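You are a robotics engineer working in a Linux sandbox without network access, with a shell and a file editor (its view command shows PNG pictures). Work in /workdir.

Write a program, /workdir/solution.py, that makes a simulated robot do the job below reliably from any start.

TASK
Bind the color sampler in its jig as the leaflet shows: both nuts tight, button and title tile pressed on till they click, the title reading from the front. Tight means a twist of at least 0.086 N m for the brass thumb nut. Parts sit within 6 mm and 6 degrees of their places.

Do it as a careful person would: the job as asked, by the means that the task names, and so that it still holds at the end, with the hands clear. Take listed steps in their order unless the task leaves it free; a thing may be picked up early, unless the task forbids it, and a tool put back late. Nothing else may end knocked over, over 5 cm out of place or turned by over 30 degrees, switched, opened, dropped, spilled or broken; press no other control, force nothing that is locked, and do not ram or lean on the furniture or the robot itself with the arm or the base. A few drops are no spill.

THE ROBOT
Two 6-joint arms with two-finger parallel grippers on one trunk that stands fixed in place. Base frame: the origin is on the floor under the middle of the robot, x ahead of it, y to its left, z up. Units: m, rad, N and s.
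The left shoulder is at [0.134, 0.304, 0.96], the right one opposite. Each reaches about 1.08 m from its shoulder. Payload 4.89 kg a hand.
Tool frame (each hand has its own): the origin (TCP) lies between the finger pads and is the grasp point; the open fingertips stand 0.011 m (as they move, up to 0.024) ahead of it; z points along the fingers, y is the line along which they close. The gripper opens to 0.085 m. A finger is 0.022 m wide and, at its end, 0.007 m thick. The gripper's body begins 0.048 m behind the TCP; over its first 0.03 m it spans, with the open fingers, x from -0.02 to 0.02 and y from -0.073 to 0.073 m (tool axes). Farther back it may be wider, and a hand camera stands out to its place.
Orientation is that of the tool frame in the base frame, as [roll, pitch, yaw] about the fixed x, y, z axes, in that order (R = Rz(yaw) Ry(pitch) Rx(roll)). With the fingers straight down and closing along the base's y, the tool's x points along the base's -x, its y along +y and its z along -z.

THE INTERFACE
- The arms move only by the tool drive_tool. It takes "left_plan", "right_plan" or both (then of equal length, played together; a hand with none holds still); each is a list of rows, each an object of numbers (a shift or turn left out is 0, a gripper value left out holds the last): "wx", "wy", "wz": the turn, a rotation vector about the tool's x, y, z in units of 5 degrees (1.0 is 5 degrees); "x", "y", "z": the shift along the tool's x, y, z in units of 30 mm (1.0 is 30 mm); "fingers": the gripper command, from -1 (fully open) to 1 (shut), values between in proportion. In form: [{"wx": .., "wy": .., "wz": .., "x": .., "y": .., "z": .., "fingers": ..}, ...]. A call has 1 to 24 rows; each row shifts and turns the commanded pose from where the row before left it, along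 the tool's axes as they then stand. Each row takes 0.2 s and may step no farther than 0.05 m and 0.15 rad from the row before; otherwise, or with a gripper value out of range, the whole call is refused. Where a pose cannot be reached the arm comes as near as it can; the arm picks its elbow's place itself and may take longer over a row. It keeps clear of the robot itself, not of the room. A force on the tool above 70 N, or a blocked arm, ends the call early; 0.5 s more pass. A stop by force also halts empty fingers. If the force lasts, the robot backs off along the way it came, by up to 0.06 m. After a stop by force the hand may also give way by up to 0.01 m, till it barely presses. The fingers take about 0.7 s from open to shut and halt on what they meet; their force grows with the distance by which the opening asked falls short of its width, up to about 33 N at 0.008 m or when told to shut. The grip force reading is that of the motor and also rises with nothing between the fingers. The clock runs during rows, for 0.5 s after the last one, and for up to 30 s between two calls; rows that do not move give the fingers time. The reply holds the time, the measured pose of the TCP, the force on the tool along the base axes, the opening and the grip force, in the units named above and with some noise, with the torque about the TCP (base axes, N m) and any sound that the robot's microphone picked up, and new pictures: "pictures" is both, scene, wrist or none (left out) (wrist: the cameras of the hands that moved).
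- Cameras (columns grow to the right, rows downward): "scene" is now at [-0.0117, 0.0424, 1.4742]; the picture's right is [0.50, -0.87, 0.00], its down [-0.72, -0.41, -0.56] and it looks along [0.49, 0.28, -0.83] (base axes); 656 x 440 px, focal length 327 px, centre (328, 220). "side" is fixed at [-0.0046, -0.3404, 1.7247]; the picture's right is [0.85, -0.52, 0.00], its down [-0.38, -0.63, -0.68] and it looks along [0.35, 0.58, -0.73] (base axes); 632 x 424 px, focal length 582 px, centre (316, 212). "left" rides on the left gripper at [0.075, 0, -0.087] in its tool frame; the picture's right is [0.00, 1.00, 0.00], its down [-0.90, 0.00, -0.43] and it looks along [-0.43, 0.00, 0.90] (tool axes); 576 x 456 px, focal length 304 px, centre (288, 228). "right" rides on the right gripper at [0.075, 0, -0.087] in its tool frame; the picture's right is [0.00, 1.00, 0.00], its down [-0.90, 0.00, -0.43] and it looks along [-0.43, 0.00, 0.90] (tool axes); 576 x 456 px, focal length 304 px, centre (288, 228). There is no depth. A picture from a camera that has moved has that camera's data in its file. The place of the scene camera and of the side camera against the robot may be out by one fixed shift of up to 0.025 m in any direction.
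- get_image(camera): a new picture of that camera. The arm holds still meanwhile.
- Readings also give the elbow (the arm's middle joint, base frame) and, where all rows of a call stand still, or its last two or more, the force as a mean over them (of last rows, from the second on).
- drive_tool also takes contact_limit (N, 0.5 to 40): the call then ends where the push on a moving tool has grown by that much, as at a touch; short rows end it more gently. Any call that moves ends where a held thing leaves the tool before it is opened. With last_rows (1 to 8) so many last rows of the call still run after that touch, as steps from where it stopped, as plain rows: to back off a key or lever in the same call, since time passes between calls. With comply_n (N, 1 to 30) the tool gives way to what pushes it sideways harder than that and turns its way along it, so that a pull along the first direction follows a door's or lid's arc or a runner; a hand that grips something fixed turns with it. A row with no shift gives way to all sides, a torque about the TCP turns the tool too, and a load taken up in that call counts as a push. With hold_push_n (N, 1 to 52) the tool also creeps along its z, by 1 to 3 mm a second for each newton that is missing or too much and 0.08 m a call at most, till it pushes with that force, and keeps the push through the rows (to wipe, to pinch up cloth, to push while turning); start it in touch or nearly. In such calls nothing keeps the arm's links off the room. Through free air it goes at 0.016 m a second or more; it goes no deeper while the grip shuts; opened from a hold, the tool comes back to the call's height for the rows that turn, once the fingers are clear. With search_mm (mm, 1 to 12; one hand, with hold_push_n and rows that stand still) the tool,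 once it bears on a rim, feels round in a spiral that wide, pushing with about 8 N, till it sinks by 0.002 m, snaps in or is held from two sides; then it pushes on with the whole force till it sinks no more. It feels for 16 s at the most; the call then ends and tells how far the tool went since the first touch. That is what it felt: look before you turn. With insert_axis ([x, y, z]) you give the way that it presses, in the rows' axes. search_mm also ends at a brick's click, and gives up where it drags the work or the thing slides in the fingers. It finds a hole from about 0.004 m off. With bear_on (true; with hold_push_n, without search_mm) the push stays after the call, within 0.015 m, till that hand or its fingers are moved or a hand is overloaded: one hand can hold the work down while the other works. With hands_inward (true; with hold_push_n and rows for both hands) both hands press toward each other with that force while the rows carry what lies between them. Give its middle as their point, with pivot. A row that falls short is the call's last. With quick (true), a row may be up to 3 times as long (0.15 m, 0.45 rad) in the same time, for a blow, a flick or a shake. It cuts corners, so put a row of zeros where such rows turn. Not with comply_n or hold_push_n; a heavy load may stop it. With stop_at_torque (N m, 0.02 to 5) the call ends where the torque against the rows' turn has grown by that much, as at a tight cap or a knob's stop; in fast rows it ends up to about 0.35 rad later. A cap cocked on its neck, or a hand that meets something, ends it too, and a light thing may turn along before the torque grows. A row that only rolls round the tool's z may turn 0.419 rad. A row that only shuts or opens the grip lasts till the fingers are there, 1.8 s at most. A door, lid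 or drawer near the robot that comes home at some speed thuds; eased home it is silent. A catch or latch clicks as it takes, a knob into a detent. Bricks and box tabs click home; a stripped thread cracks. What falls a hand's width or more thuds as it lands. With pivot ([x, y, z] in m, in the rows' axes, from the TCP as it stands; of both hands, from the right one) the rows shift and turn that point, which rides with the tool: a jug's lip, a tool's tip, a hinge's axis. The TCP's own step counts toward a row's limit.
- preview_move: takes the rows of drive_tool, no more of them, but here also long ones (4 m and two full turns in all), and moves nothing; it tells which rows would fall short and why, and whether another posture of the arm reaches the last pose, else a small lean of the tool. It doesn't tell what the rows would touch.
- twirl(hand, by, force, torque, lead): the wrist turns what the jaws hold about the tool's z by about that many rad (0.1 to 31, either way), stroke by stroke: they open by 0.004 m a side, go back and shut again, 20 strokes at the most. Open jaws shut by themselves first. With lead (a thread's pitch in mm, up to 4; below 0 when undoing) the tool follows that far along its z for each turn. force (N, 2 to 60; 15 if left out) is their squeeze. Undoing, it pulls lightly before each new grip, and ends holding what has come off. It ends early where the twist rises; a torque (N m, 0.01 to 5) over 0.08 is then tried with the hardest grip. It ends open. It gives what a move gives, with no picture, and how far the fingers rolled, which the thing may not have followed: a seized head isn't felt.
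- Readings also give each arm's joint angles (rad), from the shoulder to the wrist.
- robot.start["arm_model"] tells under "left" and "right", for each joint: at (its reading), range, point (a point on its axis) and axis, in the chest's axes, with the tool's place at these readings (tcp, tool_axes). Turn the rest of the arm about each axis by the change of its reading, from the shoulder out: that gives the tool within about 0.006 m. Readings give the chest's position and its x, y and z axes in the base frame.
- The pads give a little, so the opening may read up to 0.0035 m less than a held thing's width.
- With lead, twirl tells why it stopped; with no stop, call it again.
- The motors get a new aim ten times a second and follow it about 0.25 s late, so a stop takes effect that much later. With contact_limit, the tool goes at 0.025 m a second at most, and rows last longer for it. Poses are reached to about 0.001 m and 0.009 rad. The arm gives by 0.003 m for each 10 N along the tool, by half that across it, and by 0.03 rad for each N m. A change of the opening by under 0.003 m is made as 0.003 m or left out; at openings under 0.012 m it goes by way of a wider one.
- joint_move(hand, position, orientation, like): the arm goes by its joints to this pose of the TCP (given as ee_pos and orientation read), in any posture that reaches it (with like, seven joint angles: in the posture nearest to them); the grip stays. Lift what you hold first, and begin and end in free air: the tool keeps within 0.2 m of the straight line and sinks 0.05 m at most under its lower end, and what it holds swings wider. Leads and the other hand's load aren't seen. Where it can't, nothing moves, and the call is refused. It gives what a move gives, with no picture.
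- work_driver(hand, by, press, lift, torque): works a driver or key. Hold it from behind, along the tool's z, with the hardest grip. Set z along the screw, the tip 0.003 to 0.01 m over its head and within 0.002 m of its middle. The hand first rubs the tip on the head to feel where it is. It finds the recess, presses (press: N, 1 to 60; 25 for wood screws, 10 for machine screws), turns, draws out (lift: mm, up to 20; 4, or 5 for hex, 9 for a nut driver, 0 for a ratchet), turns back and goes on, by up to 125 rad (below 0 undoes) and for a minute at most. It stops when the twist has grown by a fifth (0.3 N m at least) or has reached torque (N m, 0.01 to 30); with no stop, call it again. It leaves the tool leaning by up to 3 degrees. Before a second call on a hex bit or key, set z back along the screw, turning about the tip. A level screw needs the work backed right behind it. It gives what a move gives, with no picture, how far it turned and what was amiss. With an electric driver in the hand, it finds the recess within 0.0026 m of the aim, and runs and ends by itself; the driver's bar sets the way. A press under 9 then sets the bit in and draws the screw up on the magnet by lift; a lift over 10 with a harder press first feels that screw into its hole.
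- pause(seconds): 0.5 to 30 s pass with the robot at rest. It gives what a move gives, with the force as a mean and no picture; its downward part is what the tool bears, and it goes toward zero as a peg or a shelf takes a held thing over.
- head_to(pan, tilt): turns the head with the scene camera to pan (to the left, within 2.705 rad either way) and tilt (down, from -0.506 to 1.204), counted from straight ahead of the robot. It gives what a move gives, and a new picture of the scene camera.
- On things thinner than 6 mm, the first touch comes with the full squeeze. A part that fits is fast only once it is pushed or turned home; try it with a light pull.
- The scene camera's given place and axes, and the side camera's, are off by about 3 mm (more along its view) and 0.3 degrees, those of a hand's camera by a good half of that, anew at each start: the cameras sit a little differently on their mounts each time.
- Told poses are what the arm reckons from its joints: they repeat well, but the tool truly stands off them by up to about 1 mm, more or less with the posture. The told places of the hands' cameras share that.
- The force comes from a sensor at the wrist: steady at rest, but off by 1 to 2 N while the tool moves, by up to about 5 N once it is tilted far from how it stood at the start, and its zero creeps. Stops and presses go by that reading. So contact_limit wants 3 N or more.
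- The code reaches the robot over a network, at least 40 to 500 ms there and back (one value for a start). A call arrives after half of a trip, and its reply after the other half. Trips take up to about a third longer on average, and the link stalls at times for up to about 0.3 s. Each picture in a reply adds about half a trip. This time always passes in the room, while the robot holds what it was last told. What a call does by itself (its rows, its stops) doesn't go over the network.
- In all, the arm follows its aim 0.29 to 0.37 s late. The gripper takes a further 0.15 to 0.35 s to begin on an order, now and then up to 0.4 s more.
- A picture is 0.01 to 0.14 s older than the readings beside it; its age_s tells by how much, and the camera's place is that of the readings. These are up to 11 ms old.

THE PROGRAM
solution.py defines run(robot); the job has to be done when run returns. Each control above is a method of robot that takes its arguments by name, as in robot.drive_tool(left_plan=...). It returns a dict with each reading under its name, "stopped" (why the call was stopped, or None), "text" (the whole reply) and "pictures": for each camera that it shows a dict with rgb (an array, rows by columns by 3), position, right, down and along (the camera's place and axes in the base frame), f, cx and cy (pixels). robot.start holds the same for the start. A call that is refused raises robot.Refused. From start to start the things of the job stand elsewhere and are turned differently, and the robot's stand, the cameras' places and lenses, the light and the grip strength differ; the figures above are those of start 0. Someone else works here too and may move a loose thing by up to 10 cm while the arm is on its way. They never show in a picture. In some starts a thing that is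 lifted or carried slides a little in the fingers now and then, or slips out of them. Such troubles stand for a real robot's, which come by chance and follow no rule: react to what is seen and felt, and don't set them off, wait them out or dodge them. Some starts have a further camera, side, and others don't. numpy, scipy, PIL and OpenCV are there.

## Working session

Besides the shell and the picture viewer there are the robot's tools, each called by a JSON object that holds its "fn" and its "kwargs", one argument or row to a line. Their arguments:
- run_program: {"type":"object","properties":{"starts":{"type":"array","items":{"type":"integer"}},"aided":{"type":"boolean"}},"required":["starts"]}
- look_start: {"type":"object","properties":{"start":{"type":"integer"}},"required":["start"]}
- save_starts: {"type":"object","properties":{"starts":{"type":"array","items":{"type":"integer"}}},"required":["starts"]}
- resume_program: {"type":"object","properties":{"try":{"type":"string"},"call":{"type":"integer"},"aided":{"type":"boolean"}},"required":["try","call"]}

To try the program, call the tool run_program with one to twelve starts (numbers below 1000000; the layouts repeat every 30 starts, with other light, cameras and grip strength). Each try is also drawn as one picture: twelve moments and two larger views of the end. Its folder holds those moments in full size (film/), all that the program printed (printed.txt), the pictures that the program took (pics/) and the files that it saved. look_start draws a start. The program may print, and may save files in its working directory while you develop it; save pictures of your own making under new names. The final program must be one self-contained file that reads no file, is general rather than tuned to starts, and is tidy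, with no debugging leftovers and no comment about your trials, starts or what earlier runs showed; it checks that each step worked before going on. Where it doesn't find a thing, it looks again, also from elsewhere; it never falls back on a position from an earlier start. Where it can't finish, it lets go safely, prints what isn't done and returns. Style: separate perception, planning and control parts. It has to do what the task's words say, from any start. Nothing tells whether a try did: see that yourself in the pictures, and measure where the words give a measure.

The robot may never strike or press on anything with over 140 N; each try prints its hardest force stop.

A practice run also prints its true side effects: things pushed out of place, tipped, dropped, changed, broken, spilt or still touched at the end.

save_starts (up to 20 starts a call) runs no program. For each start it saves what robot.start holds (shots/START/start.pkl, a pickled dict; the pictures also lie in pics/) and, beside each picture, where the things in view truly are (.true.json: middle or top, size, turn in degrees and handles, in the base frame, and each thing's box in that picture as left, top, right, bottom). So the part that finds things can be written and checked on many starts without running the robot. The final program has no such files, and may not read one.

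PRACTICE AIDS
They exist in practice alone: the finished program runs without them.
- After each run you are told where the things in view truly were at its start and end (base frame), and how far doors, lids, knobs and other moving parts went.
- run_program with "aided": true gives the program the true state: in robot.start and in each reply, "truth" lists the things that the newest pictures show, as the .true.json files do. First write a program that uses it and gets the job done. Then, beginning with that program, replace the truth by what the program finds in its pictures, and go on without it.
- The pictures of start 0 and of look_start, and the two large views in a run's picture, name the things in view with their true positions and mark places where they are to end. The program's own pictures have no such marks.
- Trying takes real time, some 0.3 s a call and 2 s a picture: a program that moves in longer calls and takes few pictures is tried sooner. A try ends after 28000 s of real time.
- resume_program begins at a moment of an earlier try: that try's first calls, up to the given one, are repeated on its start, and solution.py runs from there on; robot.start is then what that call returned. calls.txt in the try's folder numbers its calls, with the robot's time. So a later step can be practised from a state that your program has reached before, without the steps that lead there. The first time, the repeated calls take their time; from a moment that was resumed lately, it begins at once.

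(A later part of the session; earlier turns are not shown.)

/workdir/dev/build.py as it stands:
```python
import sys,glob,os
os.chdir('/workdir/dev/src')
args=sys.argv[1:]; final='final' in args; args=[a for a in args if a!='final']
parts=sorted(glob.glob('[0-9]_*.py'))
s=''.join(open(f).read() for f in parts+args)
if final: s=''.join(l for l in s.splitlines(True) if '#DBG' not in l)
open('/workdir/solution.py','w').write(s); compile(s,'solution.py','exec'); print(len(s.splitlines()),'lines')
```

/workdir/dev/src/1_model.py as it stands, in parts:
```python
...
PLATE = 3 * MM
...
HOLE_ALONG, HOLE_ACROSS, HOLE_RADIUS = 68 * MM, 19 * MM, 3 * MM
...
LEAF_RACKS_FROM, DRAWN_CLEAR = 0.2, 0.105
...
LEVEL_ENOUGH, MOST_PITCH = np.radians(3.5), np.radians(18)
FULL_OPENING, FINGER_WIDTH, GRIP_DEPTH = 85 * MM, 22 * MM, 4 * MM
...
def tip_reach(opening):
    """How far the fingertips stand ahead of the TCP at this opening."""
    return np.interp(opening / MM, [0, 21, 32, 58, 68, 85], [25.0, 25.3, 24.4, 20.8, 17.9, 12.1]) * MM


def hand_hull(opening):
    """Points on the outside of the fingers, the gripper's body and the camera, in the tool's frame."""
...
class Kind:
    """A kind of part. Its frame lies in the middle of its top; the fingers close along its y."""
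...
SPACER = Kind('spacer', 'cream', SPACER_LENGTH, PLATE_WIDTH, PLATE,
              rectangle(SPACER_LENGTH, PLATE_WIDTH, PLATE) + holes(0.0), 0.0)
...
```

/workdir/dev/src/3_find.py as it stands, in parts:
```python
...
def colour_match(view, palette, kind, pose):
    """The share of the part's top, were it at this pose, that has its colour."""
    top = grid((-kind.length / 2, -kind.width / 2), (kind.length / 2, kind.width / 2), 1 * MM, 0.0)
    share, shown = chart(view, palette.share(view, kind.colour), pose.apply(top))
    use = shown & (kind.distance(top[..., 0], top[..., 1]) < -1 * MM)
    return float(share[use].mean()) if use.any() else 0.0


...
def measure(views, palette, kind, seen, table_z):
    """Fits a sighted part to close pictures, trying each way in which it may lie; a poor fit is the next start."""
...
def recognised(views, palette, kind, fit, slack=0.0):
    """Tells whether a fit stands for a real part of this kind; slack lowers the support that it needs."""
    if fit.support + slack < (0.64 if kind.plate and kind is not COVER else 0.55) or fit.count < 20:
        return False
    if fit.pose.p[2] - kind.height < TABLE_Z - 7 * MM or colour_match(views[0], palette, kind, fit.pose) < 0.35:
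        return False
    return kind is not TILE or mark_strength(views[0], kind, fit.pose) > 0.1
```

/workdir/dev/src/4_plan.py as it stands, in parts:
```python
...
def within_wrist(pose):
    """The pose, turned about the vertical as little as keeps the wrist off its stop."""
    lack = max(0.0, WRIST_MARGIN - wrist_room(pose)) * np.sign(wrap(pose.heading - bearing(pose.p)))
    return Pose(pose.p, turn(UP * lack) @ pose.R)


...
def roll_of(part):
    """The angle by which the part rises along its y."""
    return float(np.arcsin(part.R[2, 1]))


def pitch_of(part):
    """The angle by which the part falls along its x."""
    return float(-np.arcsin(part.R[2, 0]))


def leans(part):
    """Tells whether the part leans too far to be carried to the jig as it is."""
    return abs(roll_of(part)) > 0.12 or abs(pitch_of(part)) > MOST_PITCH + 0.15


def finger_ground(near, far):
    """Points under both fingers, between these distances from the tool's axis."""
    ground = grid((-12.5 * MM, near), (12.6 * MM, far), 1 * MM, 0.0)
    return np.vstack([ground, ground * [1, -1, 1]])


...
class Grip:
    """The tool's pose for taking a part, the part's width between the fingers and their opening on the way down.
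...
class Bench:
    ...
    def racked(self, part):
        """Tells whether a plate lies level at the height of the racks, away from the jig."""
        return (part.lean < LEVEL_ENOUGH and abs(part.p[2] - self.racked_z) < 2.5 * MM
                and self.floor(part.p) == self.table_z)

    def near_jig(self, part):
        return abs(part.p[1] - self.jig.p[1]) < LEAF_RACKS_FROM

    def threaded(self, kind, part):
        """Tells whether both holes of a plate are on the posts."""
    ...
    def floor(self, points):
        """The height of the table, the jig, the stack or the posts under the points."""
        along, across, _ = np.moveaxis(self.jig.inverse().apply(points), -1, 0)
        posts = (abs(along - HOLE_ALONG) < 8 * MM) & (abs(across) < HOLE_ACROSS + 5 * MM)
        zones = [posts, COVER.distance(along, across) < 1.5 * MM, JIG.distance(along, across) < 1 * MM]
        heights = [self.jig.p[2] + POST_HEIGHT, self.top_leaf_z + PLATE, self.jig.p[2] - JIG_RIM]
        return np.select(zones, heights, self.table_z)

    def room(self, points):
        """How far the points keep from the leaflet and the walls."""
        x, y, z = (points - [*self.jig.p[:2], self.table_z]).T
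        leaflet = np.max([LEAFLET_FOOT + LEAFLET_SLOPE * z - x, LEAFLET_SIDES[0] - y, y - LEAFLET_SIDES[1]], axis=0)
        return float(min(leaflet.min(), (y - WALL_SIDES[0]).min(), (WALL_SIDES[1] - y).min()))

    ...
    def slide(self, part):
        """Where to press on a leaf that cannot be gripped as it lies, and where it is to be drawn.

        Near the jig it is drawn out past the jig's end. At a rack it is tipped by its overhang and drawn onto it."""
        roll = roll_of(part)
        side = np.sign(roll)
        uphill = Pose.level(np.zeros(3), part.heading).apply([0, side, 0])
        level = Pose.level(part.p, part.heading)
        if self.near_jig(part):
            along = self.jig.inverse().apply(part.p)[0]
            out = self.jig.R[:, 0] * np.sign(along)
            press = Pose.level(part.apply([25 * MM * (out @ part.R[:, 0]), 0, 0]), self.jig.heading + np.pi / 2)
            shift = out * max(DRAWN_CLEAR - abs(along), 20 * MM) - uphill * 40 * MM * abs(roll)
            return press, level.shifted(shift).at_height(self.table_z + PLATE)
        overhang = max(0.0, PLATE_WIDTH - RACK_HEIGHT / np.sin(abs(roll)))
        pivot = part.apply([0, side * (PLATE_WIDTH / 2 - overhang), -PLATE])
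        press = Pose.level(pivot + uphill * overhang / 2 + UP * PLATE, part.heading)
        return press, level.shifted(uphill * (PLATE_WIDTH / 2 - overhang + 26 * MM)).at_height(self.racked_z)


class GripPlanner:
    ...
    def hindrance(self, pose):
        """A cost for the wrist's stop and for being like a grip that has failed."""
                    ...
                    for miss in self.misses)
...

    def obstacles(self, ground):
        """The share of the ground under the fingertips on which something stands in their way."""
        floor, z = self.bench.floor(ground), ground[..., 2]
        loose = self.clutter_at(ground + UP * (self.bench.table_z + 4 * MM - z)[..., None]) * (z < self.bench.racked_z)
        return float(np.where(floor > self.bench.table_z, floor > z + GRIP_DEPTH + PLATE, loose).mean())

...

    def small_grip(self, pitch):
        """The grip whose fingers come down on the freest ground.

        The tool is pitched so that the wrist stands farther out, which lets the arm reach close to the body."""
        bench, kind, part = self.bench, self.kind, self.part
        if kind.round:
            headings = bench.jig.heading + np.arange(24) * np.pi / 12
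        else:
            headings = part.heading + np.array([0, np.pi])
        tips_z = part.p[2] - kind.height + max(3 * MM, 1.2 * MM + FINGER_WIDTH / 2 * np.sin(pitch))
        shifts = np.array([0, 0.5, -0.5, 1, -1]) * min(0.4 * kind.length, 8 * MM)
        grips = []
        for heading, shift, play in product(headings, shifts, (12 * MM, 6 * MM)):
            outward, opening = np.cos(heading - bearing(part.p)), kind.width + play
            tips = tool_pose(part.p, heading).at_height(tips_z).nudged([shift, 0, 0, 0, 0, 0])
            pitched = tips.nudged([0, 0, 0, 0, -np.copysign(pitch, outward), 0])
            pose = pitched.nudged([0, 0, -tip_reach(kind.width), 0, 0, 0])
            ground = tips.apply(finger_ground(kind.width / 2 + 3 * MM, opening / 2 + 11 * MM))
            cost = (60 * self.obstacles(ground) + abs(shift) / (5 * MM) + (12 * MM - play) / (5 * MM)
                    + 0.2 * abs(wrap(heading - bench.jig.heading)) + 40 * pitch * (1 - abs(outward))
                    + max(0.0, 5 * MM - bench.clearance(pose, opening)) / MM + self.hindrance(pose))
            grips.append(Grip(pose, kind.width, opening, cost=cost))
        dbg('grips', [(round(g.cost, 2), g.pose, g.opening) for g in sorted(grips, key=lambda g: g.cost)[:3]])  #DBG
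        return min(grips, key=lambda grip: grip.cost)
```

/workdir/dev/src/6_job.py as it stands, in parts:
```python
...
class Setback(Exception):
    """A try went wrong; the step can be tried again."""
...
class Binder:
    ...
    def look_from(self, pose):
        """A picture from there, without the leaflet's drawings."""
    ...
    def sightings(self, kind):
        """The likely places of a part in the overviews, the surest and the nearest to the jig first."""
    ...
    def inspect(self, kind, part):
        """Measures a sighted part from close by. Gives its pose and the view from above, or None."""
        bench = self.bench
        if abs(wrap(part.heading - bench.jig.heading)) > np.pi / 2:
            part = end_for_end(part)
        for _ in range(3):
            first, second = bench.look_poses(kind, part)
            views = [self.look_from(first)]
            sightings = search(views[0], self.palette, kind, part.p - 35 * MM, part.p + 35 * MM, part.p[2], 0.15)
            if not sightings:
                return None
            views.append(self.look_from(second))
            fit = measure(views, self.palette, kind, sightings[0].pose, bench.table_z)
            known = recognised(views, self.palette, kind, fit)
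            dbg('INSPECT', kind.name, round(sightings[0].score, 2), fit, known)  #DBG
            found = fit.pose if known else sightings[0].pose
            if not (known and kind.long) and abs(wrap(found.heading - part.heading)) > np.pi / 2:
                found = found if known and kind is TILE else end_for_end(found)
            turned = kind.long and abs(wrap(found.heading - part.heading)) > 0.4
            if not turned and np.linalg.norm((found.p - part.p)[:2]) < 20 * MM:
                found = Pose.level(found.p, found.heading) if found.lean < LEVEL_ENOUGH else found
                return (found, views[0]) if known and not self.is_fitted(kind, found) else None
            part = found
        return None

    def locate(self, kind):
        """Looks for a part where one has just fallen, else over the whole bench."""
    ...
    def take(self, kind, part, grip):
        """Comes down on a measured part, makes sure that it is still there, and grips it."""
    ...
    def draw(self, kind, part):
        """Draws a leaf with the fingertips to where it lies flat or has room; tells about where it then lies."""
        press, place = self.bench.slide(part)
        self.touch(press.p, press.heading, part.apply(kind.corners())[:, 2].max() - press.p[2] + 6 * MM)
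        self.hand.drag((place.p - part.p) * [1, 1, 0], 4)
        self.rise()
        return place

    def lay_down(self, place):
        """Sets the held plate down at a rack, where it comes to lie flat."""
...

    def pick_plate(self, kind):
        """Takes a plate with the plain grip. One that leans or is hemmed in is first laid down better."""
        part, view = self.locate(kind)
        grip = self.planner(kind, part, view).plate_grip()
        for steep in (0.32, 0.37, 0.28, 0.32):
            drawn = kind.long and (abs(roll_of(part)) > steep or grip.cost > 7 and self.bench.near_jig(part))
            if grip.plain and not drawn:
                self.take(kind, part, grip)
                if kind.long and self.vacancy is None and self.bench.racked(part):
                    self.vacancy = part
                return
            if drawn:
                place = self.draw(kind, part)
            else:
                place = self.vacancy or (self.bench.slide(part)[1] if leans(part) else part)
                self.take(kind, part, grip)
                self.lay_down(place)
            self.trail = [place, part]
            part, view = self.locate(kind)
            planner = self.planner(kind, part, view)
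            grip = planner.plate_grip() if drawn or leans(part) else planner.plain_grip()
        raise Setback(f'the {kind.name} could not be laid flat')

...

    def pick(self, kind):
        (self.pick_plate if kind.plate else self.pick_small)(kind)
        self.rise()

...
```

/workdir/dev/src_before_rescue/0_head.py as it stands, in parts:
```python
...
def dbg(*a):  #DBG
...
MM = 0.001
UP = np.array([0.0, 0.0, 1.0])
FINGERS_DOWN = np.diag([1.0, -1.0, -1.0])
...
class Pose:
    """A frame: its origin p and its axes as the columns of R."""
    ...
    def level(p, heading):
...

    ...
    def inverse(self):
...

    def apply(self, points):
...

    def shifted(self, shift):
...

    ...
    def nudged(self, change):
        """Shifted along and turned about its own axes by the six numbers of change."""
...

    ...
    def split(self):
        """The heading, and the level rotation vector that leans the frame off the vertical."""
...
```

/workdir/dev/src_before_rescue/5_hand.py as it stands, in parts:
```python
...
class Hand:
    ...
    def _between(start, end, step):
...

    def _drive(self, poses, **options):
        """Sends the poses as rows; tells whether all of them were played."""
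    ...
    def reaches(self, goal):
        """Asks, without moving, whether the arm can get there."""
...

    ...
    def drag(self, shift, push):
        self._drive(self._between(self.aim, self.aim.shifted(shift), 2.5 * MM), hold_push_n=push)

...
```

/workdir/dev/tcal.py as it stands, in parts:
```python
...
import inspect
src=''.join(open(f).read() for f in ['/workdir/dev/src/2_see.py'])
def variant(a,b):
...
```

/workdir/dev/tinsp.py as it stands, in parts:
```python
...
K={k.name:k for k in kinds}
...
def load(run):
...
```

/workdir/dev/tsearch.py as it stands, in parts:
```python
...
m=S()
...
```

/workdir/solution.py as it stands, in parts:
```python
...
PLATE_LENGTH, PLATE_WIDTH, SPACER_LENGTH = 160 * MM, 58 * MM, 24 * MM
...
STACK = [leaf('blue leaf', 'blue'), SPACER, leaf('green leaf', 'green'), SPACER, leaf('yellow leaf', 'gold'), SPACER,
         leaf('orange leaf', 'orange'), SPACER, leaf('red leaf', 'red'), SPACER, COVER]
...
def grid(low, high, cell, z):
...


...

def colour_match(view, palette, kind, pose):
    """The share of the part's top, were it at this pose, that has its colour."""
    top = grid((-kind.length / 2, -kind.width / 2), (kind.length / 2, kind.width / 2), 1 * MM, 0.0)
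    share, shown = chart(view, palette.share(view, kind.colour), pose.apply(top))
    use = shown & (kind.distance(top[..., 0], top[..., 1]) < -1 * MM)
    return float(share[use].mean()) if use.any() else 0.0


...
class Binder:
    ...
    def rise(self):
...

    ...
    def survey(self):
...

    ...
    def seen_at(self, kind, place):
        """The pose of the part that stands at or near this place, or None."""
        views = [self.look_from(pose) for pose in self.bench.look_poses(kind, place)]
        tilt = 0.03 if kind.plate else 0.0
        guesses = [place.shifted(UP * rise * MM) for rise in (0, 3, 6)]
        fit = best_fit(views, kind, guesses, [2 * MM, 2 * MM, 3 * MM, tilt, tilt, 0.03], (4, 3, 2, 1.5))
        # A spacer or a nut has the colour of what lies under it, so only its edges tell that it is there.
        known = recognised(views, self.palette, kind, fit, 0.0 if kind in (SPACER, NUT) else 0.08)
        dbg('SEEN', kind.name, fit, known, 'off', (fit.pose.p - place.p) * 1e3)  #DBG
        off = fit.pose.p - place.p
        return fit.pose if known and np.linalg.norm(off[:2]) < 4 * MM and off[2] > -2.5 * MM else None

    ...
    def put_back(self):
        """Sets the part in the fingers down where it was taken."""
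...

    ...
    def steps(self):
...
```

```bash
cd /workdir && cat > dev/ed.py <<'E'
def sub(f,a,b,n=1):
    s=open(f).read(); assert s.count(a)>=1,(f,a); assert n==0 or s.count(a)==n,(f,a,s.count(a)); open(f,'w').write(s.replace(a,b))
M,E,F,P,H,J=['/workdir/dev/src/'+n for n in ('1_model.py','2_see.py','3_find.py','4_plan.py','5_hand.py','6_job.py')]
E
python3 - <<'E'
import sys; sys.path.insert(0,'dev')
from ed import *
# posts as discs
sub(P,'''        posts = (abs(along - HOLE_ALONG) < 8 * MM) & (abs(across) < HOLE_ACROSS + 5 * MM)
''','''        posts = np.hypot(along - HOLE_ALONG, abs(across) - HOLE_ACROSS) < 4 * MM
''')
sub(P,'''            shift = out * max(DRAWN_CLEAR - abs(along), 20 * MM) - uphill * 40 * MM * abs(roll)
''','''            shift = out * max(DRAWN_CLEAR - abs(along), 0.0) - uphill * 60 * MM * abs(roll)
''')
sub(P,'''press = Pose.level(pivot + uphill * overhang / 2 + UP * PLATE, part.heading)''','''press = Pose.level(pivot + uphill * 0.3 * overhang + UP * PLATE, part.heading)''')
s=open(P).read()
a=s.index('    def obstacles(self, ground):')
s=s[:a]+'''    def obstacles(self, ground, step=0.0):
        """The share of the ground under the fingertips that is taken; a fixed step this high does not count."""
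        floor, z = self.bench.floor(ground), ground[..., 2]
        loose = self.clutter_at(ground + UP * (self.bench.table_z + 4 * MM - z)[..., None]) * (z < self.bench.racked_z)
        return float(np.where(floor > self.bench.table_z, floor > z + step, loose).mean())

    def across(self, along=0.0, aside=0.0, quarters=0, most_pitch=MOST_PITCH):
        """The grip across a plate, off its middle and turned as given. The tool follows its lean only so far."""
        bench, hold = self.bench, self.part.nudged([along, aside, 0, 0, 0, quarters * np.pi / 2])
        lean, most = np.array([roll_of(hold), pitch_of(hold)]), np.array([0.1, most_pitch])
        frame = hold.nudged([0, 0, 0, *(np.clip(lean, -most, most) - lean), 0])
        half = (self.kind.length if quarters else self.kind.width) / 2
        section = [(0, y, z) for y in (-half, half) for z in (0, -PLATE)]
        _, across, up = (frame.inverse() @ hold).apply(section).T
        width = np.ptp(across)
        opening = width + (8 if (hold.apply(section)[:, 2] < bench.table_z + 5 * MM).any() else 12) * MM
        tips = frame @ Pose(np.array([0.0, (across.min() + across.max()) / 2, up.min() - GRIP_DEPTH]), FINGERS_DOWN)
        swept = tips.apply(finger_ground(width / 2, opening / 2 + 7 * MM))
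        lack = (bench.floor(swept) - swept[..., 2]).max()
        tips = tips.shifted(UP * max(0.0, lack - 2.5 * MM))
        pose = within_wrist(tips.nudged([0, 0, -tip_reach(width), 0, 0, 0]))
        hull = pose.apply(hand_hull(opening))
        ground = tips.apply(finger_ground(width / 2 + 2.5 * MM, opening / 2 + 9 * MM))
        plain = not quarters and abs(along) < 10 * MM and most_pitch > 0 and not leans(hold)
        cost = (12 * self.obstacles(ground, GRIP_DEPTH + PLATE) + max(0.0, lack - 4.5 * MM) / (1.5 * MM)
                + 10 * abs(lean[0]) + 2 * (not plain) + np.hypot(along, aside) / (50 * MM) + 3 * (most_pitch == 0)
                + max(0.0, (bench.floor(hull) - hull[:, 2]).max() - 3 * MM, 3 * MM - bench.room(hull)) / MM)
        return Grip(pose, width, opening, plain, cost + self.hindrance(pose))

    def plate_grips(self):
        """The grips on a plate, the best first: across its middle, farther along it, or across a spacer's short side."""
        if self.bench.racked(self.part) and not self.misses:
            return [self.across()]
        if self.kind.long:
            ways = [(x * MM, 0.0, 0) for x in (0, 17, -17, 34, -34, 51, -51, 68, -68)]
        else:
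            ways = [(x * MM, 0.0, 0) for x in (0, 8, -8)]
            ways += [(0.0, y * MM, quarters) for y in (0, 10, -10, 20, -20) for quarters in (1, -1)]
        grips = [self.across(*way, most_pitch) for way in ways for most_pitch in (MOST_PITCH, 0.0)]
        dbg('GRIP', [(round(float(g.cost), 1), ((self.part.inverse() @ g.pose).p[:2] * 1e3).round().astype(int).tolist(), int(g.width * 1e3)) for g in grips[:1] + sorted(grips, key=lambda g: g.cost)[:2]])  #DBG
        return sorted(grips, key=lambda grip: grip.cost)

'''+s[s.index('    def small_grip(self, pitch):'):]
open(P,'w').write(s)

sub(H,'''        self._drive(self._between(self.aim, self.aim.shifted(shift), 2.5 * MM), hold_push_n=push)''',
      '''        self._drive([self.aim] * 5 + self._between(self.aim, self.aim.shifted(shift), 1.5 * MM), hold_push_n=push)''')
sub(J,'self.hand.drag((place.p - part.p) * [1, 1, 0], 4)','self.hand.drag((place.p - part.p) * [1, 1, 0], 6)')
sub(J,'''            if not sightings:
                return None
            views.append(self.look_from(second))
            fit = measure(views, self.palette, kind, sightings[0].pose, bench.table_z)
            known = recognised(views, self.palette, kind, fit)
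            dbg('INSPECT', kind.name, round(sightings[0].score, 2), fit, known)  #DBG
            found = fit.pose if known else sightings[0].pose
''','''            if not sightings and part.lean < LEVEL_ENOUGH:
                return None
            seen = sightings[0].pose if sightings else part
            views.append(self.look_from(second))
            fit = measure(views, self.palette, kind, seen, bench.table_z)
            known = recognised(views, self.palette, kind, fit)
            dbg('INSPECT', kind.name, round(sightings[0].score, 2) if sightings else 0, fit, known)  #DBG
            found = fit.pose if known else seen
''')
s=open(J).read()
a=s.index('    def pick_plate(self, kind):'); b=s.index('    def pick(self, kind):')
s=s[:a]+'''    def reachable(self, kind, grips):
        """The first of the grips that the arm can reach with a little to spare."""
        for grip in grips:
            if self.hand.reaches(grip.pose.shifted(np.array([-3, 0, -3]) * MM)):
                return grip
        raise Setback(f'the {kind.name} is out of reach')

    def pick_plate(self, kind):
        """Takes a plate with a plain grip. One that leans or is hemmed in is first laid down better."""
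        laid_down = False
        for steep in (0.32, 0.37, 0.28, 0.37, 0.32):
            part, view = self.locate(kind)
            planner = self.planner(kind, part, view)
            grip = self.reachable(kind, [planner.across()] if laid_down and not leans(part) else planner.plate_grips())
            if kind.long and (abs(roll_of(part)) > steep or grip.cost > 7 and self.bench.beside_jig(part)):
                place, laid_down = self.draw(kind, part), False
            elif grip.plain:
                self.take(kind, part, grip)
                if kind.long and self.vacancy is None and self.bench.racked(part):
                    self.vacancy = part
                return
            else:
                place, laid_down = self.vacancy or (self.bench.slide(part)[1] if leans(part) else part), True
                self.take(kind, part, grip)
                self.lay_down(place)
            self.trail = [place, part]
        raise Setback(f'the {kind.name} could not be laid flat')

    def pick_small(self, kind):
        """Takes a small part with the most upright grip that the arm can reach."""
        part, view = self.locate(kind)
        grips = map(self.planner(kind, part, view).small_grip, (0.0, MOST_PITCH / 2, MOST_PITCH))
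        self.take(kind, part, self.reachable(kind, grips))

'''+s[b:]
open(J,'w').write(s)
sub(P,'''    def near_jig(self, part):
        return abs(part.p[1] - self.jig.p[1]) < LEAF_RACKS_FROM

''','''    def beside_jig(self, part):
        """Tells whether a leaf lies too far in for its end to stand clear of the jig."""
        return abs(part.p[1] - self.jig.p[1]) < DRAWN_CLEAR - 10 * MM

''')
sub(P,'        if self.near_jig(part):\n','        if abs(part.p[1] - self.jig.p[1]) < LEAF_RACKS_FROM:\n')
E
cat > dev/tend.py <<'E'
import sys,re; sys.path.insert(0,'/workdir/dev')
from tinsp import *
# colour of the hole end in all SEEN cases of long plates
res={}
for run in sys.argv[1:]:
    k,V,pal=load(run); v=-1
    for l in open(f'/workdir/runs/{run}/log.txt'):
        if l.startswith('  view'): v=int(l.split()[1])
        g=re.match(r'SEEN (\w+ leaf|front cover|spacer) Fit\(pose=<\[([^\]]*)\] h(\S+).*support=([\d.]+).* True off',l)
        if g:
            kind=K[g.group(1)]; pose=m.Pose.level(np.array(g.group(2).split(),float)*1e-3,np.radians(float(g.group(3))))
            end=m.Kind('',kind.colour,m.SPACER.length,m.SPACER.width,m.PLATE,None)
            at=pose.nudged([kind.hole_along,0,0,0,0,0]); vw=V(v-1)
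            res.setdefault(kind.name,[]).append((round(m.colour_match(vw,pal,end,at),2),round(m.colour_match(vw,pal,m.SPACER,at),2),run[:3]+run[9:],v))
for n,r in res.items(): print(n,len(r),'own',sorted(r)[:4],'cream',sorted(r,key=lambda a:-a[1])[:3])
E
python3 dev/tend.py $(ls runs | grep -E '^(023|026|025)')
```

```text
blue leaf 23 own [(0.89, 0.01, '023136', 16), (0.9, 0.0, '023117', 16), (0.9, 0.0, '023118', 15), (0.9, 0.0, '023119', 15)] cream [(0.91, 0.01, '023125', 15), (0.9, 0.01, '023127', 15), (0.9, 0.01, '023130', 16)]
spacer 96 own [(0.72, 0.72, '023121', 83), (0.73, 0.73, '023126', 40), (0.74, 0.74, '023121', 68), (0.74, 0.74, '026121', 108)] cream [(0.93, 0.93, '026127', 447), (0.92, 0.92, '023127', 68), (0.92, 0.92, '023127', 85)]
green leaf 20 own [(0.92, 0.0, '023117', 31), (0.92, 0.0, '023118', 30), (0.92, 0.0, '023119', 30), (0.92, 0.0, '023121', 30)] cream [(0.92, 0.0, '023117', 31), (0.92, 0.0, '023118', 30), (0.92, 0.0, '023119', 30)]
yellow leaf 19 own [(0.96, 0.0, '023125', 45), (0.96, 0.0, '025125', 111), (0.97, 0.0, '023118', 44), (0.98, 0.0, '023117', 58)] cream [(0.98, 0.0, '023117', 58), (0.97, 0.0, '023118', 44), (0.98, 0.0, '023119', 45)]
orange leaf 21 own [(0.0, 0.91, '026127', 360), (0.91, 0.0, '023136', 60), (0.92, 0.0, '023120', 62), (0.92, 0.0, '023126', 62)] cream [(0.0, 0.91, '026127', 360), (0.93, 0.0, '023117', 74), (0.95, 0.0, '023118', 58)]
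red leaf 19 own [(0.93, 0.0, '023117', 89), (0.93, 0.0, '023119', 74), (0.93, 0.0, '023121', 76), (0.93, 0.0, '023126', 76)] cream [(0.93, 0.0, '023117', 89), (0.94, 0.0, '023118', 84), (0.93, 0.0, '023119', 74)]
front cover 59 own [(0.01, 0.85, '026137', 235), (0.01, 0.88, '026137', 237), (0.52, 0.0, '023117', 138), (0.52, 0.01, '023126', 116)] cream [(0.01, 0.88, '026137', 237), (0.01, 0.85, '026137', 235), (0.87, 0.01, '023118', 99)]
```

```bash
cd /workdir && python3 - <<'E'
import sys; sys.path.insert(0,'dev')
from ed import *
sub(F,'''def colour_match(view, palette, kind, pose):
    """The share of the part's top, were it at this pose, that has its colour."""
    top = grid((-kind.length / 2, -kind.width / 2), (kind.length / 2, kind.width / 2), 1 * MM, 0.0)
''','''def colour_match(view, palette, kind, pose, length=PLATE_LENGTH):
    """The share of the part's top that has its colour at this pose, over so much of its length from the holes' end."""
    top = grid((kind.length / 2 - length, -kind.width / 2), (kind.length / 2, kind.width / 2), 1 * MM, 0.0)
''')
sub(J,'''        dbg('SEEN', kind.name, fit, known, 'off',''','''        known &= not kind.long or colour_match(views[0], self.palette, kind, fit.pose, SPACER_LENGTH) > 0.3
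        dbg('SEEN', kind.name, fit, known, 'off',''')
E
cat > dev/src/leaner.py <<'E'


def ONLY(b, steps):
    def lean(tries):
        b.survey()
        for kind in (STACK[2], STACK[4]):
            part, view = b.locate(kind)
            if leans(part):
                b.pick(kind)
                print('picked', kind.name, part, b.load.origin)
                b.put_back()
                b.rise()
    return steps[:1] + [('lean', lean)]
E
python3 dev/build.py leaner.py && python3 -m py_compile solution.py
```

```text
1615 lines
```

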